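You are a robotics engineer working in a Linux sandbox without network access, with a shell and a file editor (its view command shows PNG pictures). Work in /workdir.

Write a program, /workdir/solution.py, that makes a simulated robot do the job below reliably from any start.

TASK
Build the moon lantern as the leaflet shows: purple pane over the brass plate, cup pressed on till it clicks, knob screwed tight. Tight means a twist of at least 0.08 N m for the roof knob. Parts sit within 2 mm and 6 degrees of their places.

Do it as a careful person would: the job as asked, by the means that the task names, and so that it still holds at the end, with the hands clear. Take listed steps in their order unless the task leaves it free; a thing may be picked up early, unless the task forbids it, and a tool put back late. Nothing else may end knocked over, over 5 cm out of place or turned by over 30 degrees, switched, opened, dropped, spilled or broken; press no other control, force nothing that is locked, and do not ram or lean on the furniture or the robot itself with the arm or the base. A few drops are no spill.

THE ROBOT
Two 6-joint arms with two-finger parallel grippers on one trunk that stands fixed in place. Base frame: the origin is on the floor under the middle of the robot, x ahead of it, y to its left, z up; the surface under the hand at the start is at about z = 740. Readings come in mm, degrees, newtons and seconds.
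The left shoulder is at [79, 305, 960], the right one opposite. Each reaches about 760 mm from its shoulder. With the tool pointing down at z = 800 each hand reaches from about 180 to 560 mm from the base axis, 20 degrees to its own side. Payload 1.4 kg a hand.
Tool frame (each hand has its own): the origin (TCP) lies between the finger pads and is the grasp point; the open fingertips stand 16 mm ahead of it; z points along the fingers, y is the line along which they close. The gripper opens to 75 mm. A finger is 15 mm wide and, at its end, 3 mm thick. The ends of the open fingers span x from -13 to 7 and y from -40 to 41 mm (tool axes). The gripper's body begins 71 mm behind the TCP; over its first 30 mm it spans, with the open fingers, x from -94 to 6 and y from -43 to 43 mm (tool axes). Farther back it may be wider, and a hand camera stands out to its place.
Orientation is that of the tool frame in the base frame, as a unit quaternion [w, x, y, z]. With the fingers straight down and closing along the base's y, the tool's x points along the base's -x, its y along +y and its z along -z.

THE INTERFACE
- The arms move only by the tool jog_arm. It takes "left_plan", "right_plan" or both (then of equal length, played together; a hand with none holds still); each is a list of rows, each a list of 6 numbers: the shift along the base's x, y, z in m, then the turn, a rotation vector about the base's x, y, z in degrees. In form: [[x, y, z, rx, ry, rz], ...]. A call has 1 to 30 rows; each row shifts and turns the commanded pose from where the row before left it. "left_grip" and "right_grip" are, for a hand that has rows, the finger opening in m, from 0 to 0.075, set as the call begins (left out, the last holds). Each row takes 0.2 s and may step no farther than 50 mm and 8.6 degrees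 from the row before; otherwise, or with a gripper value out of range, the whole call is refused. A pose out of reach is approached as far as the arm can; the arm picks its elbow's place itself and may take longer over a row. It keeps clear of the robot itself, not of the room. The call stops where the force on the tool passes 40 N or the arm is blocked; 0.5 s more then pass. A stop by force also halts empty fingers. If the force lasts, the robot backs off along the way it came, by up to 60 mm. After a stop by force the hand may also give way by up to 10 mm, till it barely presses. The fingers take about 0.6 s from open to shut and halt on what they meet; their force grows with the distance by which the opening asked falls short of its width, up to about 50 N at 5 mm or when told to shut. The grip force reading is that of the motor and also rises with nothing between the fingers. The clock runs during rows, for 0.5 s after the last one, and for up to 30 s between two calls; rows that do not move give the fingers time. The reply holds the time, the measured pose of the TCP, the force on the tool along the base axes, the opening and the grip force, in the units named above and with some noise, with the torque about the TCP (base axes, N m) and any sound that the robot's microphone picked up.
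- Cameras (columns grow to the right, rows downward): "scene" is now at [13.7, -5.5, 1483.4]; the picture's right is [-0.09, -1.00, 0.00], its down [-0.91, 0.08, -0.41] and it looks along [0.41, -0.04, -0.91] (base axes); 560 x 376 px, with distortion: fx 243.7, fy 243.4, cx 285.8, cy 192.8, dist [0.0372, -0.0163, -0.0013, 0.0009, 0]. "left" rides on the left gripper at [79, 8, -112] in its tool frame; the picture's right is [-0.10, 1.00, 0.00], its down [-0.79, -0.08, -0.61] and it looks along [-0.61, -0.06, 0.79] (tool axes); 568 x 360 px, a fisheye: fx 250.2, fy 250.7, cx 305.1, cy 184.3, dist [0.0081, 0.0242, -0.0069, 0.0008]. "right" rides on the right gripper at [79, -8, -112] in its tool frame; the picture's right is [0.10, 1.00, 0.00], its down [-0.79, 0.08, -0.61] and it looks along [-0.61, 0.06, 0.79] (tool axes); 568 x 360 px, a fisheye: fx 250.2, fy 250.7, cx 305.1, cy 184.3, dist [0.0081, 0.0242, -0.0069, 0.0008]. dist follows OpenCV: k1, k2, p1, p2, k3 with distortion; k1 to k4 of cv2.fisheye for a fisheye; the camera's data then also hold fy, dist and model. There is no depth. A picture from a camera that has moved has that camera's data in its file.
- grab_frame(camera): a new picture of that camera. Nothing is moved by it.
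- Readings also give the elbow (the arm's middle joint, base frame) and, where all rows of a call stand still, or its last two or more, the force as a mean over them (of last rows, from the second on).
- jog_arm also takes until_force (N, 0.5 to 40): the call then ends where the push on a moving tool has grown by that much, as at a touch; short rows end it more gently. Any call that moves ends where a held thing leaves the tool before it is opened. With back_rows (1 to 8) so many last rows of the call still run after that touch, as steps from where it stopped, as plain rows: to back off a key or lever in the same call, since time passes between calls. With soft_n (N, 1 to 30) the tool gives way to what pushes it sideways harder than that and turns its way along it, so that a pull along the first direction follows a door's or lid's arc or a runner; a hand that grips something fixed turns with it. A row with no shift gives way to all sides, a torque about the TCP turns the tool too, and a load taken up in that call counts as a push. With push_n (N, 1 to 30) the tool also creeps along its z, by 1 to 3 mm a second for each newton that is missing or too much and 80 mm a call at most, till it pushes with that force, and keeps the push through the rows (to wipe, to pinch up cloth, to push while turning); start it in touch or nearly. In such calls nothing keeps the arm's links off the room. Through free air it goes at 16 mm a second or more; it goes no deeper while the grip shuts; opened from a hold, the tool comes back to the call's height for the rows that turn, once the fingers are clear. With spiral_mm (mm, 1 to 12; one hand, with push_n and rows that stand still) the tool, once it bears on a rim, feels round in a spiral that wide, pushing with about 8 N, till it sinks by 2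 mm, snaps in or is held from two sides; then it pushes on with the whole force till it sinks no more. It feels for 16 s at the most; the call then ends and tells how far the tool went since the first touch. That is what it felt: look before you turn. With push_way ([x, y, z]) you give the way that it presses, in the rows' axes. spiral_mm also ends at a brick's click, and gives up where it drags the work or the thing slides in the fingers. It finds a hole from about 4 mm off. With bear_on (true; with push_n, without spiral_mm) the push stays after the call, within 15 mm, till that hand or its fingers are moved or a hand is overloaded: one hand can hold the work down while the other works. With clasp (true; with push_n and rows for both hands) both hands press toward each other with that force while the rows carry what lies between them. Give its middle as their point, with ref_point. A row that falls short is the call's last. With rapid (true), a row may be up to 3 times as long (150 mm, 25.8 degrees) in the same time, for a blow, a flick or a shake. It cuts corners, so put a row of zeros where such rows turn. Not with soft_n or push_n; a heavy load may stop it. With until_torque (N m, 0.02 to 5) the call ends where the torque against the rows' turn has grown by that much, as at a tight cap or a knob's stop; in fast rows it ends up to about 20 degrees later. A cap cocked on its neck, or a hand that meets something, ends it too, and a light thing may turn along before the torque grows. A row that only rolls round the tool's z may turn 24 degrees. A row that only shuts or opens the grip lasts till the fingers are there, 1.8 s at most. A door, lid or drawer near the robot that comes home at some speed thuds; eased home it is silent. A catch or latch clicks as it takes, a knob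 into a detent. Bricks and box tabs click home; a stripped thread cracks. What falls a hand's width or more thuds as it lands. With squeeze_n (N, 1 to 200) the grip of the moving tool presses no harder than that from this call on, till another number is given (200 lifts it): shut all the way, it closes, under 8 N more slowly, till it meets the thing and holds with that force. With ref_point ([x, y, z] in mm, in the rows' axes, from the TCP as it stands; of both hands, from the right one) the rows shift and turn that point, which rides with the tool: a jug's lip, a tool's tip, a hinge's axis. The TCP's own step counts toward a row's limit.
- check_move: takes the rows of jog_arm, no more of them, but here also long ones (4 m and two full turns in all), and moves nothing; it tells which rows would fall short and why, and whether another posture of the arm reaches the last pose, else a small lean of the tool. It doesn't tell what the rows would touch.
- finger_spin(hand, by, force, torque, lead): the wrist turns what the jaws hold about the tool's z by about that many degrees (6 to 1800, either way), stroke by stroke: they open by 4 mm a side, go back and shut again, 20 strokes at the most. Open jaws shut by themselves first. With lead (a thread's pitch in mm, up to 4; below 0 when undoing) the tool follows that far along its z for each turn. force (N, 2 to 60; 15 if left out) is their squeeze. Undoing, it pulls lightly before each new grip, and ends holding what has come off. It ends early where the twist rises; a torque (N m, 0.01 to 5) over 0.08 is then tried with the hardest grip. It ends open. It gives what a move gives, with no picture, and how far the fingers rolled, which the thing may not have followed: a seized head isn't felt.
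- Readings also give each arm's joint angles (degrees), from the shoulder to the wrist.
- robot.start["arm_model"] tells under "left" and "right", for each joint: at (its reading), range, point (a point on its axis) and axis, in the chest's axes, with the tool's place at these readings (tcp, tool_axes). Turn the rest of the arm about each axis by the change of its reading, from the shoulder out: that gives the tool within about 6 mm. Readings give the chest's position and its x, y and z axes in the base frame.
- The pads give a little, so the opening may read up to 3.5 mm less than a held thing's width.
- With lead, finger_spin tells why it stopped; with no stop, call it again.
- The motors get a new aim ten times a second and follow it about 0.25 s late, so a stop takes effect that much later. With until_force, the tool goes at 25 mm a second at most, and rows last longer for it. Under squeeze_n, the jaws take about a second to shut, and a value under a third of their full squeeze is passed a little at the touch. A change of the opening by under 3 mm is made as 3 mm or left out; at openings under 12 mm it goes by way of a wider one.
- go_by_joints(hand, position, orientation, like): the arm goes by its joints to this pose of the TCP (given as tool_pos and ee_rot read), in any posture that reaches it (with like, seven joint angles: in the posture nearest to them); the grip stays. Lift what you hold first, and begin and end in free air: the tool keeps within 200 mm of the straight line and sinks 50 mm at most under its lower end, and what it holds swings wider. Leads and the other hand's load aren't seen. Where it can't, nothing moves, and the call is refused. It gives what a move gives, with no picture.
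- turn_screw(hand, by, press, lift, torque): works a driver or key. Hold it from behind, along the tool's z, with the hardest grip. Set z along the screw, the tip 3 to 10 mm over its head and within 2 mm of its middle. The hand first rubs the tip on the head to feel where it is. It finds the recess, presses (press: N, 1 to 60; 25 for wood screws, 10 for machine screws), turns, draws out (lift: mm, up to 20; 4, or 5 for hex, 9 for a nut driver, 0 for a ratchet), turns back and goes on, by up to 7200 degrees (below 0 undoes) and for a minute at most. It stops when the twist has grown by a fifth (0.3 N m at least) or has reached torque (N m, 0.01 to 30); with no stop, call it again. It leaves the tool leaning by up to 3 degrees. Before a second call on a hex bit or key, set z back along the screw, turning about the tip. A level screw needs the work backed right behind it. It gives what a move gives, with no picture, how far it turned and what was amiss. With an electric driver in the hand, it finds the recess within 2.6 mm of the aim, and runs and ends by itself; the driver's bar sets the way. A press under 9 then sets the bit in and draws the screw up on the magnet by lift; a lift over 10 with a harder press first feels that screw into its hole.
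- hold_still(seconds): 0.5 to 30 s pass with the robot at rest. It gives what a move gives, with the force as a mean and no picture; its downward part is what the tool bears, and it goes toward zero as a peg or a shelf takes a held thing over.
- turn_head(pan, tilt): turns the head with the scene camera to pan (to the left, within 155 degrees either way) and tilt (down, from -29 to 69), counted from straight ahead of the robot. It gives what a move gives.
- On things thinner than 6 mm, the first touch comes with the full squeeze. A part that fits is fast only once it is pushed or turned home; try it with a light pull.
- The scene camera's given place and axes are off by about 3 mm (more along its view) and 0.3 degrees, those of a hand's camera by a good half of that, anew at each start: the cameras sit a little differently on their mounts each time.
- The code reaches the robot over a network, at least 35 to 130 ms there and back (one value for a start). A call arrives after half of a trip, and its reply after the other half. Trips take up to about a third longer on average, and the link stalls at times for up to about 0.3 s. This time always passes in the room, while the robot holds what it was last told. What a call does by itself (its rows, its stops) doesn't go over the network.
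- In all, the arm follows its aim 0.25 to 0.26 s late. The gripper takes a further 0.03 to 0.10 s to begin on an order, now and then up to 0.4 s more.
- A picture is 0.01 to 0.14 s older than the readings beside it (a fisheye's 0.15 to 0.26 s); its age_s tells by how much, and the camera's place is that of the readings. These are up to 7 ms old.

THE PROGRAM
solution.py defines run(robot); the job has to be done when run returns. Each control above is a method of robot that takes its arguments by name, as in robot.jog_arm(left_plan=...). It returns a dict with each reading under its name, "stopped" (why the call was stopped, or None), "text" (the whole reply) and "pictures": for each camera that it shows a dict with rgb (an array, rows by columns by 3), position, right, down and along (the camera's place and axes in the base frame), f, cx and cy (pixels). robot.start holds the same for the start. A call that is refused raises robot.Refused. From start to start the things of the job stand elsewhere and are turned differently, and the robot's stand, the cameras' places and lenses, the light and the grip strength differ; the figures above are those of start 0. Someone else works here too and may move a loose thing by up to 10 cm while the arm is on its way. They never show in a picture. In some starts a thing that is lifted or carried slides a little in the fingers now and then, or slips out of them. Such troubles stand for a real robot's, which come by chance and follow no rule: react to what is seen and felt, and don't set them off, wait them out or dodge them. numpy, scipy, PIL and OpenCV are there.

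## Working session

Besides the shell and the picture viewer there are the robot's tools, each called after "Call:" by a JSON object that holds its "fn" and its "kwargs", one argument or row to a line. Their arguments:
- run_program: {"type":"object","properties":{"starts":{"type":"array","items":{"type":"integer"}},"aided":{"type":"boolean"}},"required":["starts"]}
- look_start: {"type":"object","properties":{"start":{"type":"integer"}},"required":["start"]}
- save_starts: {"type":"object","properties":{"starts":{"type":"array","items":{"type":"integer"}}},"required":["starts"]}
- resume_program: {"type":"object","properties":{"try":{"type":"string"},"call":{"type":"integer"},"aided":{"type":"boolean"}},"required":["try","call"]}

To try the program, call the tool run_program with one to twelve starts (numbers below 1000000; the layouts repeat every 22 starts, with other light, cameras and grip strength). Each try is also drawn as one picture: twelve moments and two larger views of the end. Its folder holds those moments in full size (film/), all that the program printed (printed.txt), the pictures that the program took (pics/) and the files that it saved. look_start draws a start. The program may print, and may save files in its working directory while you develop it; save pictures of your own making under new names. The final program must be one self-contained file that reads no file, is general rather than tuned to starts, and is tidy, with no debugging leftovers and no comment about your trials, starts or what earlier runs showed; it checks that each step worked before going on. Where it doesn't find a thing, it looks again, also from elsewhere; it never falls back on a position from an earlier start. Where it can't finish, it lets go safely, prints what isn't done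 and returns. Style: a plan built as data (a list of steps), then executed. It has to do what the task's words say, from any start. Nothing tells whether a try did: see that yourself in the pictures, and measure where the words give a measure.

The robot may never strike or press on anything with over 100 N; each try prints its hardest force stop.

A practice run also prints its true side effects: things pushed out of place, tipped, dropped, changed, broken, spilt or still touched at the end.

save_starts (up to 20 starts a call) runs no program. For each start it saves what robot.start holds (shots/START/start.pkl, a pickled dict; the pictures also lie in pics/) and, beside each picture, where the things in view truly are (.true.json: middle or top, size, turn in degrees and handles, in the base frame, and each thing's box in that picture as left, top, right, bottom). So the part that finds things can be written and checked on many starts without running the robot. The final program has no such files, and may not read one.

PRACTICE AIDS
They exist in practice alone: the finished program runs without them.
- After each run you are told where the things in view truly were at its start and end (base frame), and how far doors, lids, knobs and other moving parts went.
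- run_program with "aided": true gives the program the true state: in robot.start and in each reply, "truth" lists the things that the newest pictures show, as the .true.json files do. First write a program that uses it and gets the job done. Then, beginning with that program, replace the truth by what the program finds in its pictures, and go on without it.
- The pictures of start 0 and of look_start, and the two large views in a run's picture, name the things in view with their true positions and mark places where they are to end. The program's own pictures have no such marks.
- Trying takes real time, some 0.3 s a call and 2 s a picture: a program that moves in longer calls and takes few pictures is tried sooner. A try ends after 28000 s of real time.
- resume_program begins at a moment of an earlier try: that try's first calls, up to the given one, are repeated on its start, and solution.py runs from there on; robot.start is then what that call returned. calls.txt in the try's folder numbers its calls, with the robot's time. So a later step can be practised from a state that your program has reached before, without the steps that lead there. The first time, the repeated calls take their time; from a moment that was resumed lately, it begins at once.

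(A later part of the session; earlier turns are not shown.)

```bash
cd /workdir && cat src/a_geom.py src/b_kin.py src/c_parts.py
```

```text
import os
from collections import namedtuple
from itertools import islice

os.environ.setdefault("OPENBLAS_NUM_THREADS", "1")

import cv2
import numpy as np
from scipy.optimize import linear_sum_assignment
from scipy.spatial import ConvexHull
from scipy.spatial.transform import Rotation

inv = np.linalg.inv
norm = np.linalg.norm
UP = np.array([0.0, 0.0, 1.0])
TABLE = 740.0
HANDS = ("left", "right")

# Ranges of hue, saturation and brightness, once the picture is balanced so that the table has TABLE_COLOUR.
TABLE_COLOUR = np.float32([0.55, 0.69, 0.56])
COLOURS = {
    "table": ((106, 150), (0.11, 0.40), (0.20, 9)),
    "walnut": ((-15, 42), (0.08, 0.56), (0.10, 0.56)),
    "beech": ((32, 66), (0.16, 0.48), (0.32, 9)),
    "copper": ((8, 33), (0.46, 9), (0.15, 9)),
    "brass": ((32, 68), (0.44, 9), (0.12, 9)),
    "white": ((-999, 106), (-1, 0.23), (0.45, 9)),
    "paper": ((-999, 999), (-1, 0.13), (0.50, 9)),
    "black": ((-999, 999), (-1, 0.34), (-1, 0.31)),
    "purple": ((-115, -55), (0.22, 9), (0.12, 9)),
    "orange": ((14, 38), (0.45, 9), (0.25, 9)),
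    "teal": ((158, 195), (0.38, 9), (0.15, 9)),
    "yellow": ((40, 66), (0.44, 9), (0.20, 9)),
}


# ---------------------------------------------------------------- poses (4 x 4, mm)

def unit(v):
    return v / (norm(v, axis=-1, keepdims=True) + 1e-12)


def rot(w):
    angle = float(np.sqrt(w[0] * w[0] + w[1] * w[1] + w[2] * w[2]))
    if angle < 1e-12:
        return np.eye(3)
    k = cross_matrix(w) / angle
    return np.eye(3) + np.sin(angle) * k + (1 - np.cos(angle)) * k @ k


def rotvec(r):
    return Rotation.from_matrix(r).as_rotvec()


def pose(r=None, p=None):
    m = np.eye(4)
    if r is not None:
        m[:3, :3] = r
    if p is not None:
        m[:3, 3] = p
    return m


def shift(x=0.0, y=0.0, z=0.0):
    return pose(p=(x, y, z))


def turn(x=0.0, y=0.0, z=0.0):
    return pose(rot(np.radians([x, y, z])))


def twist(v):
    return pose(rot(v[3:]), v[:3])


def untwist(m):
    return np.r_[m[:3, 3], rotvec(m[:3, :3])]


def cross_matrix(v):
    return np.array([[0, -v[2], v[1]], [v[2], 0, -v[0]], [-v[1], v[0], 0]])


def adjoint(m):
    """Carries a twist from the frame m into the frame that m is given in."""
    a = np.zeros((6, 6))
    a[:3, :3] = a[3:, 3:] = m[:3, :3]
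    a[:3, 3:] = cross_matrix(m[:3, 3]) @ m[:3, :3]
    return a


def apply(m, points):
    return np.asarray(points, float) @ m[:3, :3].T + m[:3, 3]


def yaw_of(m):
    return np.degrees(np.arctan2(m[1, 0], m[0, 0]))


def tilt_of(m):
    return np.degrees(np.arccos(np.clip(m[2, 2], -1, 1)))


def wrap(angle, period=360.0):
    return (angle + period / 2) % period - period / 2


def spread(x, y, z, rx, ry, rz):
    """Standard deviations of a pose, given in mm and degrees."""
    return np.r_[x, y, z, np.radians([rx, ry, rz])]


# ---------------------------------------------------------------- shapes

def rect(a, b, z, x=0.0, y=0.0):
    return np.array([[x + i * a / 2, y + j * b / 2, z] for i, j in ((1, 1), (-1, 1), (-1, -1), (1, -1))])


def circle(diameter, z, x=0.0, y=0.0, count=16):
    t = np.arange(count) * 2 * np.pi / count
    return np.c_[x + diameter / 2 * np.cos(t), y + diameter / 2 * np.sin(t), np.full(count, float(z))]


class Shape:
    """A rigid thing as convex solids, which hide what is behind them, and edges, which are looked for."""

    def __init__(self):
        self.solids, self.edges, self.corners = [], [], []

    def solid(self, *rings, colour=None):
        points = np.vstack(rings)
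        planes = np.unique(ConvexHull(points).equations.round(5), axis=0)
        middle = (points.min(0) + points.max(0)) / 2
        self.solids.append((planes, middle, norm(points - middle, axis=1).max(), colour))
        self.corners.append(points)
        return self

    def outline(self, *rings, hole=False):
        """Edges of the surface through a rising stack of rings; a single ring is a mark on a top face."""
        count = len(rings[0])
        nxt = np.roll(np.arange(count), -1)
        sides = [unit(np.cross(b[nxt] - a, b - a[nxt])) * (-1 if hole else 1) for a, b in zip(rings, rings[1:])]
        top = np.tile(UP, (count, 1))
        faces = [-top] + sides + [top] if sides else [top, top]
        for k, ring in enumerate(rings):
            for i in range(count):
                n1, n2 = faces[k][i], faces[k + 1][i]
                self.edges.append((ring[i], ring[nxt[i]], n1, n2, not sides or n1 @ n2 < 0.85))
        for k, side in enumerate(sides):
            for i in range(count):
                self.edges.append((rings[k][i], rings[k + 1][i], side[i - 1], side[i], side[i - 1] @ side[i] < 0.85))
        return self

    def body(self, *rings, colour=None):
        return self.solid(*rings, colour=colour).outline(*rings)

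    def done(self, step=2.5):
        rows = []
        for k, (a, b, _, _, _) in enumerate(self.edges):
            count = max(1, int(round(norm(b - a) / step)))
            keep = range(1, count - 1) if count > 6 else range(count)
            rows += [(k, (i + 0.5) / count) for i in keep]
        self.edge = np.array([r[0] for r in rows], int)
        self.part = np.array([r[1] for r in rows])
        a, b, self.n1, self.n2, self.sharp = (np.array([e[i] for e in self.edges])[self.edge] for i in range(5))
        self.points, self.along = a + self.part[:, None] * (b - a), unit(b - a)
        self.box = np.array([np.vstack(self.corners).min(0), np.vstack(self.corners).max(0)])
        self.middle, self.radius = self.box.mean(0), norm(self.box[1] - self.box[0]) / 2
        self.colours = np.array([list(COLOURS).index(s[3]) if s[3] else -1 for s in self.solids] + [-1])
        return self

    def hit(self, eye, ends, grow=0.0):
        """For lines from eye to ends: the share of the way at which each first meets the shape, and the solid met."""
        way = ends - eye
        length = norm(way, axis=1)
        first, which = np.full(len(ends), np.inf), np.full(len(ends), -1)
        for k, (planes, middle, radius, _) in enumerate(self.solids):
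            to = middle - eye
            near = np.flatnonzero(to @ to - (way @ to / length) ** 2 < (radius + 2 * abs(grow)) ** 2)
            if not len(near):
                continue
            rate = way[near] @ planes[:, :3].T
            rate[np.abs(rate) < 1e-9] = 1e-9
            t = (grow - planes[:, :3] @ eye - planes[:, 3]) / rate
            enter, leave = np.where(rate < 0, t, 0).max(1), np.where(rate > 0, t, np.inf).min(1)
            met = (enter < leave) & (enter < first[near])
            first[near[met]], which[near[met]] = enter[met], k
        return first, which

    def distance(self, points):
        """A lower bound of each point's distance from the shape; below zero inside."""
        return np.min([(points @ s[0][:, :3].T + s[0][:, 3]).max(1) for s in self.solids], axis=0)

    def skin(self, step):
        """Points about a step apart all over the surface."""
        grid = np.stack(np.meshgrid(*[np.linspace(a, b, int((b - a) / step) + 2) for a, b in self.box.T]), -1)
        points = [self.points[::max(1, int(step / 4))]]
        for planes, *_ in self.solids:
            near = grid.reshape(-1, 3)
            near = near[np.abs((near @ planes[:, :3].T + planes[:, 3]).max(1)) < step / 2]
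            for _ in range(3):
                depth = near @ planes[:, :3].T + planes[:, 3]
                near = near - planes[depth.argmax(1), :3] * depth.max(1)[:, None]
            points.append(near)
        points = np.vstack(self.corners + points)
        return points[np.unique(np.floor(points / (0.8 * step)), axis=0, return_index=True)[1]]


# ---------------------------------------------------------------- arm kinematics

SHOULDER_OFFSET, UPPER_ARM, FOREARM, WRIST = 20.0, 264.0, np.array([-60.0, 0.0, 245.0]), 74.0
TCP_FROM_WRIST = np.array([44.0, 0.0, 166.3])


def about(axis, angle):
    """Rotations about one base axis, for an array of angles."""
    i, j = (axis + 1) % 3, (axis + 2) % 3
    r = np.zeros(np.shape(angle) + (3, 3))
    r[..., axis, axis] = 1
    r[..., i, i] = r[..., j, j] = np.cos(angle)
    r[..., j, i] = np.sin(angle)
    r[..., i, j] = -r[..., j, i]
    return r


class Chain:
    """One arm. Joints, in radians: azimuth, three pitches, side tilt and roll. Works on arrays of postures."""

    def __init__(self, start, hand):
        model, used = start["arm_model"][hand], [0, 1, 3, 4, 5, 6]
        self.used, self.side = used, 1 if hand == "left" else -1
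        self.sign = np.array([-self.side, 1, 1, 1, -self.side, -self.side])
        self.zero = np.radians([0, 0, 0, 0, 90, 0])
        self.low, self.high = np.sort([self.joints(column) for column in np.array(model["range"]).T], axis=0)
        self.high[3] -= np.radians(5)  # the wrist meets its stop before its reading shows it
        self.origin = np.array(start["chest position"]) + [*model["point"][0][:2], model["point"][1][2]]

    def joints(self, angles):
        return self.sign * (np.radians(np.asarray(angles, float)[self.used]) - self.zero)

    def links(self, q):
        """The joints' points (6), their axes (6) and the tool's pose."""
        q = np.asarray(q)
        swing = about(2, q[..., 0])
        upper, fore, wrist = (swing @ about(1, q[..., 1:k].sum(-1)) for k in (2, 3, 4))
        tilted = wrist @ about(0, q[..., 4])
        points = [self.origin + 0 * swing[..., 0]]
        for step in (SHOULDER_OFFSET * swing[..., 0], UPPER_ARM * upper[..., 2], fore @ FOREARM, WRIST * wrist[..., 2]):
            points.append(points[-1] + step)
        tool = np.zeros(q.shape[:-1] + (4, 4))
        tool[..., :3, :3] = tilted @ about(2, q[..., 5])
        tool[..., :3, 3] = points[-1] + tool[..., :3, :3] @ TCP_FROM_WRIST
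        tool[..., 3, 3] = 1
        axes = [swing[..., 2]] + [swing[..., 1]] * 3 + [wrist[..., 0], tilted[..., 2]]
        return np.stack(points + points[-1:], -2), np.stack(axes, -2), tool

    def tool(self, q):
        return self.links(q)[2]

    def jacobian(self, q):
        points, axes, tool = self.links(q)
        return np.vstack([np.cross(axes, tool[:3, 3] - points).T, axes.T])

    def solve(self, tool):
        """Postures for tool poses, and how many degrees each keeps from the limits (below zero: out of reach)."""
        r = tool[..., :3, :3]
        wrist = tool[..., :3, 3] - r @ TCP_FROM_WRIST - self.origin
        azimuth = np.arctan2(wrist[..., 1], wrist[..., 0])
        r = about(2, -azimuth) @ r
        pitch = np.arctan2(r[..., 0, 2], r[..., 2, 2]) % (2 * np.pi)
        out = np.hypot(wrist[..., 0], wrist[..., 1]) - SHOULDER_OFFSET - WRIST * np.sin(pitch)
        up = wrist[..., 2] - WRIST * np.cos(pitch)
        fore, span = norm(FOREARM), np.hypot(out, up)
        cos = (span ** 2 - UPPER_ARM ** 2 - fore ** 2) / (2 * UPPER_ARM * fore)
        bend = np.arccos(np.clip(cos, -1, 1))
        shoulder = np.arctan2(out, up) - np.arctan2(fore * np.sin(bend), UPPER_ARM + fore * np.cos(bend))
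        elbow = bend - np.arctan2(FOREARM[0], FOREARM[2])
        q = np.stack([azimuth, shoulder, elbow, pitch - shoulder - elbow,
                      -np.arcsin(np.clip(r[..., 1, 2], -1, 1)), np.arctan2(r[..., 1, 0], r[..., 1, 1])], -1)
        return q, np.where(cos > 1, -10 - 100 * (cos - 1), self.room(q))

    def room(self, q):
        straight = np.degrees(q[..., 2] + np.arctan2(FOREARM[0], FOREARM[2]))
        return np.minimum(np.degrees(np.minimum(q - self.low, self.high - q).min(-1)), (straight - 15) / 2)


# ---------------------------------------------------------------- the kit

QUARTERS = [turn(z=90 * k) for k in range(4)]
PANES = ("purple", "orange", "teal", "yellow")
FIXTURES = ("leaflet", "pane rack", "post rack")
DECK, CHIMNEY = 22.0, 56.0  # the heights of the base's top and of the roof's
THREAD, PITCH = 6.0, 1.0


def block(a, b, low, high, x=0.0, y=0.0):
    return rect(a, b, low, x, y), rect(a, b, high, x, y)


def turned(*profile):
    return [circle(diameter, z, count=32 if profile[0][0] > 15 else 12) for diameter, z in profile]


def base_shape():
    shape = Shape().body(*block(132, 132, 0, DECK), colour="walnut")
    for quarter in QUARTERS:
        shape.outline(apply(quarter, rect(14.4, 14.4, DECK, 45, 45)))
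    return shape.body(*turned((6, DECK), (6, 28)), colour="brass")


def post_shape():
    corner = [(10, 10), (2.5, 10), (2.5, 5), (-2.5, 5), (-2.5, 10), (-10, 10)]
    ring = np.array(corner + [(-10, -10)] + [(y, x) for x, y in corner[:0:-1]], float)
    shape = Shape().solid(*block(20, 20, 0, 100), colour="black")
    shape.outline(*[np.c_[ring, np.full(len(ring), z)] for z in (0, 100)])
    shape.body(*block(13, 13, -12, 0), colour="black")
    return shape.body(*turned((7, 100), (7, 108), (4, 110)), colour="brass")


def crown_shape():
    shape = Shape().outline(*block(120, 120, 0, 12)).outline(*block(60, 60, 0, 12), hole=True)
    for quarter in QUARTERS:
        shape.solid(*[apply(quarter, ring) for ring in block(120, 30, 0, 12, 0, 45)], colour="walnut")
        shape.outline(apply(quarter, circle(7.8, 12, 45, 45)))
    return shape


def roof_shape():
    shape = Shape().body(*block(112, 112, 10, 12.6), rect(32, 32, 35.6), colour="copper")
    shape.body(*block(27.7, 27.7, 35.6, 56), colour="copper").body(*block(59, 59, 0, 10), colour="copper")
    return shape.body(*turned((6, 56), (6, 66.6)), colour="brass")


def knob_shape():
    shape = Shape().body(*turned((22.3, 0), (22.3, 3), (28, 6.3), (28, 20), (20, 25), (4, 30.4)), colour="brass")
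    return shape.solid(*turned((4, 30), (1, 35)), colour="brass")


SHAPES = {
    "base": base_shape().done(4),
    "post": post_shape().done(),
    "crown": crown_shape().done(4),
    "roof": roof_shape().done(3),
    "knob": knob_shape().done(),
    "cup": Shape().body(*turned((44, 0), (44, 20)), colour="brass").done(),
    "candle": Shape().body(*turned((36.5, 0), (36.5, 41)), colour="white")
                     .solid(*turned((4, 41), (9, 51), (1, 62))).done(),
    "post rack": Shape().body(*block(250, 56, 0, 20), colour="beech").done(5),
    "pane rack": Shape().body(*block(104, 216, 0, 23.5), colour="beech").done(5),
    "leaflet": Shape().body(rect(2, 420, 0, -67), rect(2, 420, 272, 67), colour="paper").done(12),
    **{pane: Shape().body(*block(79, 4, 0, 98), colour=pane).done() for pane in PANES},
}
LANTERN = Shape().body(*block(132, 132, 0, 150), rect(30, 30, 190)).done(50)

RACK_OF_POSTS = [shift(60 * i - 90, 0, 20) @ QUARTERS[i % 2] for i in range(4)]
RACK_OF_PANES = [shift(0, 56 * i - 84, 8) for i in range(4)]
POSTS = ("post 1", "post 2", "post 3", "post 4")
PLATE = np.array([[x, -62.5, DECK] for x in range(-24, 25, 4)])

# How a thing may rest on the table: its pose there, the turns to try, and the height at which to lay out a picture.
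RESTS = {
    "leaflet": [(np.eye(4), range(-40, 41, 10), 0)],
    "pane rack": [(np.eye(4), range(0, 180, 10), 23)],
    "post rack": [(np.eye(4), range(0, 180, 10), 20)],
    "roof": [(np.eye(4), range(0, 90, 10), 12)],
    "base": [(np.eye(4), range(0, 90, 10), DECK)],
    "crown": [(np.eye(4), range(0, 90, 10), 12)],
    "cup": [(np.eye(4), [0], 12)],
    "candle": [(np.eye(4), [0], 22)],
    "knob": [(shift(z=14) @ turn(y=90), range(0, 360, 30), 14), (np.eye(4), [0], 14)],
}
SYMMETRY = {"pane rack": 180, "post rack": 180, "roof": 90, "base": 90, "crown": 90}
PLAY = {  # how far a thing may be from its place in another one
    "post": spread(0.4, 0.4, 0.1, 0.2, 0.2, 1.5), "pane": spread(0.4, 0.3, 0.3, 0.3, 0.2, 0.4),
    "racked pane": spread(1.5, 1, 0.1, 2.5, 0.1, 0.7), "cup": spread(0.3, 0.3, 0.3, 0.3, 0.3, 0),
    "candle": spread(0.6, 0.6, 0.5, 0.3, 0.3, 0), "crown": spread(0.7, 0.7, 0.3, 0.2, 0.2, 0.7),
    "roof": spread(0.5, 0.5, 0.5, 0.2, 0.2, 0.7), "knob": spread(0.3, 0.3, 1, 0.5, 0.5, 0),
}


def spun(place, step):
    return np.array([place @ turn(z=angle) for angle in range(0, 360, step)])


# What each part sits in, and its places there. The base's plate is on its -y side.
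SEATS = {
    "cup": ("base", spun(shift(z=DECK), 15)),
    "candle": ("cup", spun(shift(z=9), 15)),
    **{post: ("base", spun(np.eye(4), 90) @ shift(-45, -45, DECK)) for post in POSTS},
    **{pane: ("base", quarter @ spun(shift(0, -45, DECK), 180)) for pane, quarter in zip(PANES, QUARTERS)},
    "crown": ("base", spun(shift(z=DECK + 100), 90)),
    "roof": ("crown", spun(shift(z=3.7), 90)),
    "knob": ("roof", spun(shift(z=CHIMNEY + THREAD), 15)),
}


class Fit:
    """How a part goes into its place: from what height, how far off its tips may be, and the pushes that bring it home."""

    def __init__(self, entry, within, forces, tips=((0, 0, 0),), inset=0.0, tilt=0.0):
        self.entry, self.within, self.forces, self.tips = entry, np.array(within), forces, np.array(tips, float)
        self.inset, self.tilt = inset, tilt
        self.targets = self.tips[:, :2] - inset * np.sign(self.tips[:, :2])

    def towards(self, point):
        """The same, tilted so that the tip nearer to the point goes in first."""
        return Fit(self.entry, self.within, self.forces, self.tips, self.inset, np.copysign(self.tilt, point[0]))


FITS = {
    "cup": Fit(6, (1.5, 1.5), (6, 12, 18, 24, 30)),
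    "candle": Fit(11, (1.0, 1.0), (3, 3, 5)),
    "post": Fit(12, (0.9, 0.9), (4, 4, 8), [(0, 0, -12)]),
    "pane": Fit(100, (1.3, 0.4), (3, 3, 5), [(-39.5, 0, 0), (39.5, 0, 0)], 1.3, 8.0),
    "crown": Fit(10, (1.0, 1.0), (4, 4, 8), [(-45, -45, 0), (45, 45, 0)]),
    "roof": Fit(8.3, (0.8, 0.8), (4, 4, 8), [(-30, -30, 0), (30, 30, 0)]),
    "knob": Fit(4.6, (1.0, 1.0), (2, 2)),
}


def kind(name):
    return "post" if name in POSTS else "pane" if name in PANES else name


def shape_of(name):
    return SHAPES["post" if name in POSTS else name]


# ---------------------------------------------------------------- the robot's own shapes

def finger_shape(*sides, apart=0.0):
    shape = Shape()
    sections = ((-63, -58, 25), (-50, -51.5, 23.8), (-10.5, -26.9, 7.3), (2, -19, 5.2), (16, -6.9, 2.7))
    for side in sides:
        rings = [rect(6 - back, thick, z, (6 + back) / 2, side * (thick + apart) / 2) for z, back, thick in sections]
        shape.body(*rings[1:3], colour="black").body(*rings[2:], colour="black").solid(*rings[:2])
    return shape


def palm_shape():
    shape = Shape()
    for x in (-69, -19):
        shape.body(*block(50, 86, -101, -64, x), rect(50, 86, -63, x))
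    shape.body(*[circle(76, z, -44, 0, 8) for z in (-200, -150, -101)])
    return shape.body(*block(76, 16, -128, -108, 28)).done(12)


FINGERS = [(side, finger_shape(side).done(6)) for side in (1, -1)]
SHAPES["jaws"] = finger_shape(1, -1, apart=75).done(1.5)
SHAPES["jaws"].sharp[:] = False
PALM = palm_shape()
CAMERA = Shape().body(*block(32, 32, -28, 4)).done(10)
LINK = Shape().body(*block(90, 90, -45, 300)).done(60)
STAND = Shape().body(*block(400, 820, 860, 922, -34)).done(200)
```

```bash
cd /workdir && cat src/d_picture.py
```

```text
# ---------------------------------------------------------------- pictures

TURNS = 8


class Picture:
    """One picture with its lens, and maps of where it shows each colour and edges of each direction."""

    def __init__(self, camera, data):
        self.camera, self.rgb = camera, np.asarray(data["rgb"])
        self.focal = np.array([data["f"], data.get("fy", data["f"])])
        self.centre = np.array([data["cx"], data["cy"]])
        self.lens, self.fisheye = np.asarray(data["dist"], float), data["model"] == "fisheye"
        left, _, right = np.linalg.svd(np.array([data["right"], data["down"], data["along"]]).T)
        self.told = pose(left @ right, data["position"])
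        self.size = np.array(self.rgb.shape[1::-1])
        self.light = ((np.arange(256) / 255) ** 2.2).astype(np.float32)[self.rgb]
        self.maps = {}

    def project(self, points):
        k = self.lens
        if self.fisheye:
            radius = np.hypot(points[..., 0], points[..., 1]) + 1e-9
            angle = np.arctan2(radius, points[..., 2])
            a2 = angle * angle
            scale = angle * (1 + a2 * (k[0] + a2 * (k[1] + a2 * (k[2] + a2 * k[3])))) / radius
            return points[..., :2] * scale[..., None] * self.focal + self.centre
        x, y = (np.clip(points[..., i] / np.maximum(points[..., 2], 1), -2, 2) for i in (0, 1))
        r2 = x * x + y * y
        scale = 1 + r2 * (k[0] + r2 * (k[1] + r2 * k[4]))
        return np.stack([x * scale + 2 * k[2] * x * y + k[3] * (r2 + 2 * x * x),
                         y * scale + k[2] * (r2 + 2 * y * y) + 2 * k[3] * x * y], -1) * self.focal + self.centre

    def shows(self, points):
        pixels = self.project(points)
        ahead = unit(points)[..., 2] > 0.45
        return ahead & (pixels > 4).all(-1) & (pixels < self.size - 5).all(-1)

    def sample(self, image, pixels):
        pixels = pixels.astype(np.float32)
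        return cv2.remap(image, pixels[..., 0], pixels[..., 1], cv2.INTER_LINEAR)

    def table_colour(self, eye, known=None):
        """The commonest tint where the table must be, or the known one if too little of it is in view."""
        x, y = np.meshgrid(np.arange(340, 700, 6.0), np.arange(-450, 550, 6.0))
        points = apply(inv(eye), np.stack([x, y, 0 * x + TABLE], -1))
        shown = self.shows(points)
        values = self.sample(self.rgb, self.project(points))[shown].astype(np.float32) / 255
        values = values[(values[:, 1] > 0.25) & (values[:, 1] > 1.03 * values[:, [0, 2]].max(1))]
        if known is not None and len(values) < 1500 or not len(values):
            return TABLE_COLOUR if known is None else known
        return np.median(values, 0)

    def classify(self, table):
        gains = (TABLE_COLOUR / table / 255).astype(np.float32)
        balanced = self.rgb * gains
        glare = np.clip((self.rgb.min(2, keepdims=True) - np.float32(225)) / 25, 0, 1)
        hsv = cv2.cvtColor(balanced + glare * (balanced.max(2, keepdims=True) - balanced), cv2.COLOR_RGB2HSV)
        channels = ((hsv[..., 0] + 130) % 360 - 130, hsv[..., 1].copy(), hsv[..., 2].copy())
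        self.colour = np.zeros((len(COLOURS) + 1,) + self.rgb.shape[:2], np.float32)
        for image, ranges in zip(self.colour, COLOURS.values()):
            depth = [np.minimum(c - low, high - c) / soft for c, (low, high), soft in zip(channels, ranges, (7, 0.1, 0.1))]
            np.clip(np.minimum(np.minimum(depth[0], depth[1]), depth[2]) + 0.5, 0, 1, out=image)

    def stack(self, blur):
        """The colour maps followed by the edge maps, blurred and flattened."""
        if not self.maps:
            smooth = cv2.GaussianBlur(self.rgb.astype(np.float32), (0, 0), 0.7)
            gx, gy = (cv2.Sobel(smooth, -1, *order, scale=1 / 8) for order in ((1, 0), (0, 1)))
            total = np.ones((1, 3), np.float32)
            xx, yy, xy = (cv2.transform(a * b, total) for a, b in ((gx, gx), (gy, gy), (gx, gy)))
            same, differ = (xx - yy) / (xx + yy + 60), 2 * xy / (xx + yy + 60)
            angles = np.arange(TURNS, dtype=np.float32) * np.float32(2 * np.pi / TURNS)
            self.maps[0] = [*self.colour] + [same * np.cos(a) + differ * np.sin(a) for a in angles]
        if blur not in self.maps:
            self.maps[blur] = np.array([cv2.GaussianBlur(m, (0, 0), blur) for m in self.maps[0]]).ravel()
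        return self.maps[blur]

    def flat_index(self, channel, pixels):
        column = np.clip(np.rint(pixels[..., 0]).astype(int), 0, self.size[0] - 1)
        row = np.clip(np.rint(pixels[..., 1]).astype(int), 0, self.size[1] - 1)
        return (channel * self.size[1] + row) * self.size[0] + column

    def edges_near(self, pixels, normals, reach):
        """Along each normal: the offset of the likeliest edge, and its contrast (zero where there is none)."""
        offsets = np.arange(-reach - 1.5, reach + 1.51, 0.5)
        line = pixels[:, None] + offsets[None, :, None] * normals[:, None]
        aside = normals[:, None, ::-1] * [0.8, -0.8]
        profile = sum(self.sample(self.light, line + k * aside) for k in (-1, 0, 1)) / 3
        slope = norm(profile[:, 2:] - profile[:, :-2], axis=2) / np.sqrt(profile.mean((1, 2)) + 0.01)[:, None]
        before, here, after, offsets = slope[:, :-2], slope[:, 1:-1], slope[:, 2:], offsets[2:-2]
        merit = (here >= before) * (here >= after) * here / (here + 0.12) * np.exp(-0.5 * (offsets / reach) ** 2)
        best, rows = merit.argmax(1), np.arange(len(pixels))
        a, b, c = before[rows, best], here[rows, best], after[rows, best]
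        offset = offsets[best] + 0.25 * np.clip((a - c) / np.minimum(a - 2 * b + c, -1e-9), -1, 1)
        return offset, b * (merit[rows, best] > 0)


def hidden(eye, points, bodies):
    """Which of the points lie behind one of the bodies, each given as pose, shape and margin."""
    behind = np.zeros(len(points), bool)
    way = unit(points - eye)
    for place, shape, margin in bodies:
        to = apply(place, shape.middle) - eye
        near = np.flatnonzero(~behind & (to @ to - np.maximum(way @ to, 0) ** 2 < (shape.radius + margin) ** 2))
        if len(near):
            back = inv(place)
            behind[near] = shape.hit(apply(back, eye), apply(back, points[near]), margin)[0] < 1
    return behind


class Outline:
    """The points on a thing's edges that a camera should see, with the colour due on either side of each."""

    def __init__(self, picture, shape, seen_from, bodies):
        eye = inv(seen_from)[:3, 3]
        view = eye - shape.points
        one, other = (shape.n1 * view).sum(1), (shape.n2 * view).sum(1)
        keep = np.flatnonzero(np.where(shape.sharp, (one > 0) | (other > 0), one * other < 0))
        keep = keep[shape.hit(eye, shape.points[keep], -0.15)[0] > 1]
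        self.whole = len(keep)
        keep = keep[picture.shows(apply(seen_from, shape.points[keep]))]
        keep = keep[~hidden(np.zeros(3), apply(seen_from, shape.points[keep]), bodies)]
        points, along, view = shape.points[keep], shape.along[keep], view[keep]
        across = unit(np.cross(view, along)) * (norm(view, axis=1) / picture.focal[0])[:, None]
        pixels = picture.project(apply(seen_from, points))
        ahead = picture.project(apply(seen_from, points + along)) - pixels
        normals = unit(ahead)[:, ::-1] * [1, -1]
        normals *= np.sign(((picture.project(apply(seen_from, points + across)) - pixels) * normals).sum(1))[:, None]
        solid = shape.hit(eye, np.vstack([points + k * across for k in (0.4, -0.4, 1.6, -1.6)]))[1].reshape(4, -1)
        rim = (solid[:2] < 0).any(0)
        gaps = pixels[None] - pixels[:, None]
        crowded = ((np.abs((gaps * normals[:, None]).sum(2)) < 2.2) & (np.abs(normals @ normals.T) > 0.8)
                   & (np.abs((gaps * unit(ahead)[:, None]).sum(2)) < np.maximum(2.5, 2.5 * norm(ahead, axis=1))[:, None])
                   & (norm(np.cross(points[None] - points[:, None], along[:, None]), axis=2) > 1.5)).any(1)
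        use = (rim | ~crowded) & (norm(ahead, axis=1) * norm(view, axis=1) > 0.15 * picture.focal[0])
        self.share = len(keep) / max(self.whole, 1)
        self.points, self.normals, self.rim = points[use], normals[use], rim[use]
        self.sides = shape.colours[solid[2:, use]]
        self.pixel_mm = norm(view[use], axis=1) / picture.focal[0]

    def pixels(self, picture, seen_from):
        """Where the points fall, and how that changes with a twist of the thing."""
        points = apply(seen_from, self.points)
        pixels = picture.project(points)
        rate = np.stack([(picture.project(points + 0.01 * axis) - pixels) / 0.01 for axis in seen_from[:3, :3].T], -1)
        return pixels, np.concatenate([rate, np.cross(self.points[:, None], rate)], -1)

    def probes(self, pixels):
        """Places, maps and weights whose weighted sum is high where the thing is: its edges, and its colour inside only."""
        angle = np.arctan2(self.normals[:, 1], self.normals[:, 0])
        edge = len(COLOURS) + 1 + np.rint(angle / np.pi * TURNS).astype(int) % TURNS
        own = np.where(self.sides < 0, self.sides[::-1], self.sides)
        weight = np.where(self.sides < 0, -0.5, 0.5 + 0.3 * self.rim) * (own >= 0)
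        return (np.stack([pixels, pixels + 1.6 * self.normals, pixels - 1.6 * self.normals], 1),
                np.c_[edge, own.T % (len(COLOURS) + 1)], np.c_[0.5 + 0.5 * self.rim, weight.T])
```

```bash
cd /workdir && cat src/e_belief.py
```

```text
# ---------------------------------------------------------------- what is where

ARM_ERRORS = {  # mean and standard deviation: of the joints' errors, of the shoulder's place and of the camera's
    "offset": (0, np.radians([0.4, 0.5, 0.5, 2.2, 2.2, 2.2])),
    "flex": (np.radians([0.4, 0, 0.5, 0.75]), np.radians([0.25] * 4)),
    "drift": (0, np.radians([0.12] * 3 + [0.16] * 3)),
    "jitter": (0, np.radians([0.04] * 3 + [0.07] * 3)),
    "shoulder": (spread(0, 0, -2, 0, -0.8, 0), spread(3, 3, 3, 0.15, 0.35, 0)),
    "mount": (0, spread(1.2, 1.2, 2.4, 0.17, 0.17, 0.17)),
}
BACKLASH = np.array([0.6, 0, 0, 0, 0.33, 0.13])  # the share of a small lead of its command by which a reading runs ahead
NAMES = (*RESTS, *POSTS, *PANES, "jaws")
ON_TABLE = spread(0, 0, 0.15, 0.05, 0.05, 0)


class Belief:
    """A Kalman filter over the arms' errors, the cameras' errors and the poses of all things."""

    def __init__(self, arms):
        self.arms, self.block, means, sizes = arms, {}, [], []
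        blocks = {(hand, key): error for hand in HANDS for key, error in ARM_ERRORS.items()}
        blocks.update({name: (0, np.zeros(6)) for name in NAMES}, scene=(0, spread(3, 3, 5, 0.3, 0.3, 0.3)))
        for key, (mean, size) in blocks.items():
            self.block[key] = slice(len(sizes), len(sizes) + len(size))
            means += list(mean + 0 * size)
            sizes += list(size)
        self.x, self.sizes = np.array(means), np.array(sizes)
        carry = np.eye(len(sizes))
        for hand, arm in arms.items():  # the joints' errors turn a tool far more than they shift it
            carry[self.block[hand, "shoulder"], self.block[hand, "offset"]][:3] = -arm.chain.jacobian(arm.q)[:3]
        self.cov = carry * self.sizes ** 2 @ carry.T
        self.local, self.holder, self.parent, self.seat = {}, {}, {}, {}
        self.head = None

    # ---- arms and cameras

    def joint_errors(self, hand, q):
        """The matrix that turns the state into the differences between true and read joint angles."""
        points, axes, tool = self.arms[hand].chain.links(q)
        rows = np.zeros((6, len(self.x)))
        for key in ("offset", "drift", "jitter"):
            rows[:, self.block[hand, key]] = np.eye(6)
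        levers = np.cross(axes[1:5], points[1:5] - apply(tool, [-40, 0, -90]))[:, 2]
        rows[1:5, self.block[hand, "flex"]] = np.diag(levers / [400, 400, 150, 150])
        return rows

    def posture(self, hand):
        """The true joint angles."""
        arm = self.arms[hand]
        return arm.q + BACKLASH * (arm.q - arm.aim).clip(-0.009, 0.009) + self.joint_errors(hand, arm.q) @ self.x

    def reading_for(self, hand, true):
        errors = self.joint_errors(hand, true - self.x[self.block[hand, "offset"]]) @ self.x
        return true - errors + self.x[self.block[hand, "jitter"]]

    def footing(self, hand):
        """How a whole arm lies off its given place."""
        origin = self.arms[hand].chain.origin
        return shift(*origin) @ twist(self.x[self.block[hand, "shoulder"]]) @ shift(*-origin)

    def links(self, hand, true):
        """Where the joints' points, their axes and the tool truly are in true postures."""
        (points, axes, tool), footing = self.arms[hand].chain.links(true), self.footing(hand)
        return apply(footing, points), axes @ footing[:3, :3].T, footing @ tool

    def tool(self, hand, rate=False):
        """The true pose of a tool; with rate, also how it twists with the state."""
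        points, axes, tool = self.links(hand, self.posture(hand))
        if not rate:
            return tool
        change = np.vstack([np.cross(points, axes).T, axes.T]) @ self.joint_errors(hand, self.arms[hand].q)
        change[:, self.block[hand, "shoulder"]] = adjoint(shift(*points[0]))
        return tool, change

    def solve(self, hand, tool):
        """The true joint angles for true tool poses, and how many degrees they keep from the limits."""
        chain = self.arms[hand].chain
        true, room = chain.solve(inv(self.footing(hand)) @ tool)
        return true, np.minimum(room + 1, chain.room(true - self.x[self.block[hand, "offset"]]))

    def arm_touched(self, hand):
        """A touch takes up the play in the joints, and bends the arm."""
        block = self.block[hand, "jitter"]
        self.cov[block, block] += np.diag(np.radians([0.2, 0.15, 0.15, 0.25, 0.25, 0.2]) ** 2)

    def arm_moved(self, hand, by):
        """Errors that belong to one posture fade as the arm leaves it."""
        jitter = 0.95 * np.exp(-np.abs(by) / 0.01 - norm(by) / 0.05)
        for key, kept in (("drift", np.full(6, np.exp(-norm(by) / 0.8))), ("jitter", jitter)):
            block = self.block[hand, key]
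            self.x[block] *= kept
            self.cov[block] *= kept[:, None]
            self.cov[:, block] *= kept
            self.cov[block, block] += np.diag(self.sizes[block] ** 2 * (1 - kept ** 2))

    def frame(self, key, local, hand):
        """The pose of something fixed to a hand or to the room, and how it twists with the state."""
        place, change = self.tool(hand, rate=True) if hand else (np.eye(4), np.zeros((6, len(self.x))))
        place = place @ local @ twist(self.x[self.block[key]])
        change[:, self.block[key]] += adjoint(place)
        return place, change

    def camera(self, name):
        if name == "scene":
            return self.frame("scene", self.head, None)
        return self.frame((name, "mount"), self.arms[name].mount, name)

    # ---- things

    def thing(self, name):
        return self.frame(name, self.local[name], self.holder.get(name))

    def pose(self, name):
        hand = self.holder.get(name)
        return (self.tool(hand) if hand else np.eye(4)) @ self.local[name] @ twist(self.x[self.block[name]])

    def middle(self, name):
        return apply(self.pose(name), shape_of(name).middle)

    def bodies(self, skip=()):
        return [(self.pose(name), shape_of(name)) for name in self.local if name not in skip]

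    def children(self, name):
        return [child for child in NAMES if self.parent.get(child) == name]

    def family(self, name):
        return [name] + [member for child in self.children(name) for member in self.family(child)]

    def root(self, name):
        return self.root(self.parent[name]) if name in self.parent else name

    def assign(self, name, local, change, noise):
        """Gives a thing a new pose, whose error is change times the state's error, plus noise. Its contents go along."""
        block = self.block[name]
        self.local[name], self.x[block] = local, 0
        rows = change @ self.cov
        own = rows @ change.T + noise
        self.cov[block], self.cov[:, block] = rows, rows.T
        self.cov[block, block] = own
        for child in self.children(name):
            self.join(child, name, *self.seat[child])

    @staticmethod
    def noise(place, sizes, about):
        carry = adjoint(inv(place) @ about) * sizes
        return carry @ carry.T

    def put(self, name, place, sizes):
        """A thing stands alone on the table."""
        self.holder.pop(name, None)
        self.parent.pop(name, None)
        about = shift(*apply(place, shape_of(name).middle)[:2], TABLE)
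        self.assign(name, place, np.zeros((6, len(self.x))), self.noise(place, sizes + ON_TABLE, about))

    def join(self, name, parent, offset, sizes):
        """A thing sits in another one."""
        self.holder.pop(name, None)
        self.parent[name], self.seat[name] = parent, (offset, sizes)
        if parent in self.holder:
            self.holder[name] = self.holder[parent]
        if parent in self.local:
            change = np.zeros((6, len(self.x)))
            change[:, self.block[parent]] = adjoint(inv(offset))
            self.assign(name, self.local[parent] @ twist(self.x[self.block[parent]]) @ offset, change, np.diag(sizes ** 2))

    def take(self, name, hand, grasp):
        """The fingers close: they centre and square the thing, and leave the rest of its pose as it was."""
        (place, change), (tool, tool_change) = self.thing(name), self.tool(hand, rate=True)
        free = np.array([1, 0, 1, 0, 1, 0])
        local = inv(grasp @ twist(free * untwist(inv(grasp) @ inv(place) @ tool)))
        change = adjoint(inv(local)) @ (free[:, None] * (adjoint(inv(tool)) @ (change - tool_change)))
        self.parent.pop(name, None)
        self.holder[name] = hand
        self.assign(name, local, change, self.noise(local, spread(0.7, 0.2, 0.7, 0.4, 1.0, 0.4), np.eye(4)))

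    def set_down(self, name, place):
        """A held thing comes to rest on the table, in this pose or nearly."""
        about = shift(*apply(place, shape_of(name).middle)[:2], TABLE)
        level = np.array([1, 1, 0, 0, 0, 1])[:, None] * (adjoint(inv(about)) @ self.thing(name)[1])
        self.holder.pop(name)
        self.assign(name, place, adjoint(inv(place) @ about) @ level, self.noise(place, spread(3, 3, 0, 0, 0, 3) + ON_TABLE, about))

    def relabel(self, name, by):
        """The same thing in the same spot, with its frame turned to another of its like sides."""
        change = np.zeros((6, len(self.x)))
        change[:, self.block[name]] = adjoint(inv(by))
        for child in self.children(name):
            self.seat[child] = (inv(by) @ self.seat[child][0], self.seat[child][1])
        self.assign(name, self.local[name] @ twist(self.x[self.block[name]]) @ by, change, 0)

    def forget(self, name):
        """A thing, and all that sits in it, is no longer known to be anywhere."""
        for member in self.family(name):
            self.local.pop(member, None)
            self.holder.pop(member, None)
        self.parent.pop(name, None)

    def loosen(self, name, sizes):
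        """A thing, and all that sits in it, may have moved: on the table, or in the fingers."""
        hand = self.holder.get(name)
        about = self.tool(hand) if hand else shift(*self.middle(name)[:2], TABLE)
        if name in self.parent:
            about = self.pose(name)
        carry = np.zeros((len(self.x), 6))
        for member in self.family(name):
            carry[self.block[member]] = adjoint(inv(self.pose(member)) @ about) * sizes
        self.cov += carry @ carry.T

    def copy(self):
        return [part.copy() for part in (self.x, self.cov, self.local, self.holder, self.parent, self.seat)]

    def restore(self, saved):
        self.x, self.cov, self.local, self.holder, self.parent, self.seat = (part.copy() for part in saved)

    def hand_bodies(self, hand, tool=None):
        arm = self.arms[hand]
        tool = self.tool(hand) if tool is None else tool
        return [(tool @ shift(y=side * arm.width / 2), shape) for side, shape in FINGERS] + [(tool, PALM)]

    def arm_bodies(self, hand):
        arm = self.arms[hand]
        points, axes, _ = self.links(hand, self.posture(hand))
        bodies = self.hand_bodies(hand) + [(self.tool(hand) @ arm.mount, CAMERA)]
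        for start, end in (points[1:3], points[2:4]):
            way = unit(end - start)
            bodies.append((pose(np.c_[np.cross(axes[1], way), axes[1], way], start), LINK))
        return bodies


# ---------------------------------------------------------------- fitting things to pictures

class Sight:
    """Fits the belief to one picture."""

    def __init__(self, belief, picture):
        self.belief, self.picture = belief, picture
        self.random = np.random.default_rng(0)

    def relative(self, names):
        """Each thing's pose as the camera sees it, and how these twist with the state."""
        eye, eye_change = self.belief.camera(self.picture.camera)
        things = [self.belief.thing(name) for name in names]
        return ([inv(eye) @ place for place, _ in things],
                np.vstack([adjoint(inv(place)) @ (change - eye_change) for place, change in things]))

    def robot_bodies(self):
        bodies = [(np.eye(4), STAND, 6.0)]
        for hand in HANDS * ("jaws" not in self.belief.local):
            own = hand == self.picture.camera
            bodies += [(p, s, 2.0 if own else 6.0) for p, s in (self.belief.hand_bodies if own else self.belief.arm_bodies)(hand)]
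        return bodies

    def outlines(self, names):
        belief = self.belief
        back = inv(belief.camera(self.picture.camera)[0])
        places = {name: back @ belief.pose(name) for name in belief.local}
        robot = [(back @ place, shape, margin) for place, shape, margin in self.robot_bodies()]
        outlines = {}
        for name in names:
            shape = shape_of(name)
            if self.picture.shows(apply(places[name], shape.points[::7])).any():
                others = [(place, shape_of(n), -0.3 if belief.root(n) == belief.root(name) else 1.0)
                          for n, place in places.items() if n != name]
                outline = Outline(self.picture, shape, places[name], robot + others)
                if outline.rim.sum() >= 8:
                    outlines[name] = outline
        return outlines

    def search(self, outlines):
        """Tries poses as widely as they are in doubt, and moves the belief to the one that matches best."""
        belief, picture = self.belief, self.picture
        places, change = self.relative(list(outlines))
        values, vectors = np.linalg.eigh(change @ belief.cov @ change.T)
        vectors, sizes = vectors[:, values > 1e-10], np.sqrt(values[values > 1e-10])
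        probes, moves = [], []
        for k, (outline, place) in enumerate(zip(outlines.values(), places)):
            pixels, rate = outline.pixels(picture, place)
            probes.append(outline.probes(pixels))
            moves.append(rate @ (vectors * sizes)[6 * k:6 * k + 6])
        chosen = self.random.permutation(sum(map(len, moves)))[:160]
        spots, channels, weights = (np.concatenate(column)[chosen] for column in zip(*probes))
        moves = np.concatenate(moves)[chosen]
        _, reach, modes = np.linalg.svd(moves.reshape(2 * len(chosen), -1), full_matrices=False)
        reach /= np.sqrt(len(chosen))
        modes, reach = modes[reach > 0.4][:7], reach[reach > 0.4][:7]
        if not len(reach):
            return
        moves = (moves @ modes.T).reshape(-1, len(reach))
        stages = ((2.5, int(np.clip(40 * reach[0] ** 2, 300, 2500)), 9.0), (2.5, 300, 3.0), (2.5, 200, 1.5),
                  (0.8, 300, 1.2), (0.8, 200, 0.6))
        best = np.zeros((1, len(reach)))
        for blur, count, step in stages[0 if reach[0] > 1.5 else 3:]:
            width = np.minimum(1.2, step / reach) if step < 9 else 1.2
            trials = best[self.random.integers(len(best), size=count)] + width * self.random.normal(size=(count, len(reach)))
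            trials = np.vstack([best, trials])
            at = spots + (trials @ moves.T).reshape(len(trials), -1, 1, 2)
            score = (picture.stack(blur)[picture.flat_index(channels, at)] * weights).sum((1, 2)) / len(chosen)
            best = trials[np.argsort(0.004 * (trials ** 2).sum(1) - score)[:8]]
        belief.x += belief.cov @ change.T @ (vectors / sizes) @ (modes.T @ best[0])

    def measure(self, outline, place, reach):
        """The normal equations that the edges near an outline give for a twist of the thing, and how well it matches."""
        pixels, rate = outline.pixels(self.picture, place)
        offset, contrast = self.picture.edges_near(pixels, outline.normals, reach)
        rows = (rate * outline.normals[..., None]).sum(1)
        sigma = np.hypot(0.3, 0.2 / outline.pixel_mm)
        clear = contrast ** 2 / (contrast ** 2 + 0.04 ** 2)
        weight = clear * (0.5 + 0.5 * outline.rim) / (1 + (offset / (sigma * reach)) ** 2) ** 1.5
        weight *= min(1, 40 / len(pixels)) / sigma ** 2
        spots, channels, signs = outline.probes(pixels)
        tint = self.picture.colour.ravel()[self.picture.flat_index(channels[:, 1:], spots[:, 1:])]
        inside = signs[:, 1:] > 0
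        met = clear * np.exp(-0.5 * (offset / (2.2 * sigma)) ** 2)
        match = np.sqrt(np.average(met, weights=0.15 + outline.rim) * min(1, 0.15 + tint[inside].sum() / max(inside.sum(), 1)))
        normal, middle = rows.T @ (rows * weight[:, None]), outline.points.mean(0)
        pixel, view = outline.pixel_mm.mean(), middle - inv(place)[:3, 3]
        lever = np.sqrt(((outline.points - middle) ** 2).sum(1).mean())
        bias, coarse = np.hypot(0.12, 0.3 * pixel), max(1, pixel / 0.8) ** 1.5  # blur and shadows falsify depth and tilt most
        depth, roll = coarse * 0.25 * pixel * norm(view) / lever, 0.6 * bias / lever
        axes = np.linalg.svd(view[None])[2].T
        carry = adjoint(pose(axes, middle)) * [np.hypot(bias, depth), bias, bias, roll, coarse * roll, coarse * roll]
        damp = inv(np.eye(6) + normal @ carry @ carry.T)
        return damp @ normal, damp @ rows.T @ (weight * offset), match

    def fit(self, names, least=0.6, guessed=False):
        """Fits the things together and keeps what the well matched ones tell. Gives each seen thing's match."""
        belief, before = self.belief, self.belief.x.copy()
        outlines = self.outlines(names)
        if outlines:
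            self.search(outlines)
            outlines = self.outlines(names)
        if not outlines:
            belief.x = before
            return {}
        if guessed:  # a place guessed from this very picture says nothing about the camera
            belief.loosen(names[0], spread(40, 40, 0, 0, 0, 0))
        size = 6 * len(outlines)
        for reach in (4, 4, 3, 3, 2, 2, 1.5, 1.5):
            places, change = self.relative(list(outlines))
            information, pull, matches = np.zeros((size, size)), np.zeros(size), {}
            for k, (name, outline) in enumerate(outlines.items()):
                block = slice(6 * k, 6 * k + 6)
                normal, gradient, matches[name] = self.measure(outline, places[k], reach)
                if matches[name] > (least if reach < 2 else least / 2):
                    information[block, block], pull[block] = normal, gradient
            gain = belief.cov @ change.T @ inv(np.eye(size) + information @ change @ belief.cov @ change.T)
            belief.x = before + gain @ (pull + information @ change @ (belief.x - before))
        belief.cov -= gain @ information @ change @ belief.cov
        belief.cov = (belief.cov + belief.cov.T) / 2
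        self.shares = {name: outline.share for name, outline in outlines.items()}
        return matches

    def fit_jaws(self):
        """The wide open fingers tell how a hand's camera sits on its mount."""
        self.belief.holder["jaws"] = self.picture.camera
        self.belief.assign("jaws", np.eye(4), np.zeros((6, len(self.belief.x))), 0)
        self.fit(["jaws"], 0.3)
        self.belief.forget("jaws")

    def tint(self, colour, points, skip):
        """How much of a colour those of the points show that are in view, and how many these are."""
        belief, picture = self.belief, self.picture
        eye = belief.camera(picture.camera)[0]
        bodies = self.robot_bodies() + [(place, shape, 1.0) for place, shape in belief.bodies(skip)]
        points = apply(inv(eye), points)[~hidden(eye[:3, 3], points, bodies)]
        pixels = picture.project(points[picture.shows(points)])
        if not len(pixels):
            return 0.0, 0
        return float(picture.sample(picture.colour[list(COLOURS).index(colour)], pixels[None]).mean()), len(pixels)

    # ---- finding things anew

    def from_above(self, channel, height, skip=()):
        """A colour map laid flat at a height, on the table's grid, and where it is in plain view."""
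        belief, picture = self.belief, self.picture
        eye = belief.camera(picture.camera)[0]
        points = np.dstack([*GRID, np.full(GRID[0].shape, TABLE + height)])
        seen = apply(inv(eye), points)
        cover = np.zeros(picture.rgb.shape[:2], np.uint8)
        for place, shape in belief.bodies(skip) + [body[:2] for body in self.robot_bodies()]:
            corners = apply(inv(eye) @ place, shape.points)
            corners = corners[unit(corners)[:, 2] > 0.2]
            if len(corners) > 2:
                cv2.fillConvexPoly(cover, cv2.convexHull(np.rint(picture.project(corners)).astype(np.int32)), 255)
        pixels = picture.project(seen)
        plain = picture.shows(seen) & (picture.sample(cv2.dilate(cover, np.ones((3, 3))), pixels) == 0)
        return picture.sample(picture.colour[channel], pixels) * plain, plain

    def guesses(self, name, region):
        """Lists of likely poses, one list for each place where the thing's colour lies amid bare table."""
        shape, found = shape_of(name), []
        for rest, yaws, height in RESTS[name]:
            skip = self.belief.family(name)
            (own, plain), (table, _) = (self.from_above(c, height, skip) for c in (shape.colours[0], 0))
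            half = int(shape.radius / CELL) + 5
            for yaw in yaws:
                place = turn(z=yaw) @ shift(*-apply(rest, shape.middle)[:2]) @ rest
                inner = np.zeros((2 * half + 1,) * 2, np.float32)
                for corners in shape.corners:
                    cells = np.rint(16 * (apply(place, corners)[:, :2] / CELL + half)).astype(np.int32)
                    cv2.fillConvexPoly(inner, cv2.convexHull(cells), 1, shift=4)
                ring = cv2.dilate(inner, np.ones((7, 7))) - cv2.dilate(inner, np.ones((3, 3)))
                inner, ring = inner / inner.sum(), ring / ring.sum()
                filled = cv2.filter2D(own * region, -1, inner - ring / 2)
                score = np.maximum(filled, 0) * (0.2 + cv2.filter2D(table + np.float32(0.4) * ~plain, -1, ring))
                found.append((score, place))
        for _ in range(3):
            peaks = [(score.max(), np.unravel_index(score.argmax(), score.shape), place) for score, place in found]
            peaks.sort(key=lambda peak: -peak[0])
            if peaks[0][0] < 0.1:
                return
            yield [shift(GRID[0][cell], GRID[1][cell], TABLE) @ place for value, cell, place in peaks[:12]
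                   if value > (0.6 if shape.radius < 40 else 0.85) * peaks[0][0]]
            cell = peaks[0][1]
            for score, _ in found:
                score[np.hypot(GRID[0] - GRID[0][cell], GRID[1] - GRID[1][cell]) < shape.radius] = 0

    def sort_panes(self):
        """Finds in which order the panes stand in their rack."""
        belief, face = self.belief, np.array([[x, 0, z] for x in range(-32, 33, 8) for z in range(40, 95, 6)])
        slots = [belief.seat[pane] for pane in PANES]
        tints = [[self.tint(colour, apply(belief.pose(slot), face), [slot])[0] for slot in PANES] for colour in PANES]
        for pane, slot in zip(PANES, linear_sum_assignment(tints, maximize=True)[1]):
            belief.join(pane, "pane rack", *slots[slot])

    def find(self, name, region):
        """Looks for a thing, with all that sits in it, in a region of the table. Gives the match, or zero."""
        belief, saved, best = self.belief, self.belief.copy(), (0.6, None)
        before, radius = belief.pose(name) if name in belief.local else None, shape_of(name).radius
        doubt = 6 if radius < 150 else 20
        for places in self.guesses(name, region):
            for place in places:
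                if before is not None and name in SYMMETRY:
                    turned_by = yaw_of(place) - yaw_of(before)
                    place = place @ turn(z=wrap(turned_by, SYMMETRY[name]) - turned_by)
                belief.restore(saved)
                belief.put(name, place, spread(doubt, doubt, 0, 0, 0, 12 if radius < 40 else 5))
                match = self.fit([name], 0.4, guessed=True).get(name, 0) * value_at(region, belief.middle(name))
                if match > 0.45 and belief.children(name):
                    if name == "pane rack" and before is None:
                        self.sort_panes()
                    match = np.mean([match, *self.fit(belief.family(name)).values()])
                if match > best[0]:
                    best = (match, belief.copy())
            if best[0] > 0.8:
                break
        belief.restore(best[1] or saved)
        return best[0] if best[1] else 0.0


CELL = 4.0
GRID = np.meshgrid(np.arange(100, 940, CELL), np.arange(-700, 760, CELL))


def cells_of(points):
    return np.rint((points[..., :2] - [GRID[0][0, 0], GRID[1][0, 0]]) / CELL).astype(int)


def value_at(values, points):
    """What a map of the table holds under the points."""
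    cells = cells_of(points)
    return values[cells[..., 1].clip(0, values.shape[0] - 1), cells[..., 0].clip(0, values.shape[1] - 1)]
```

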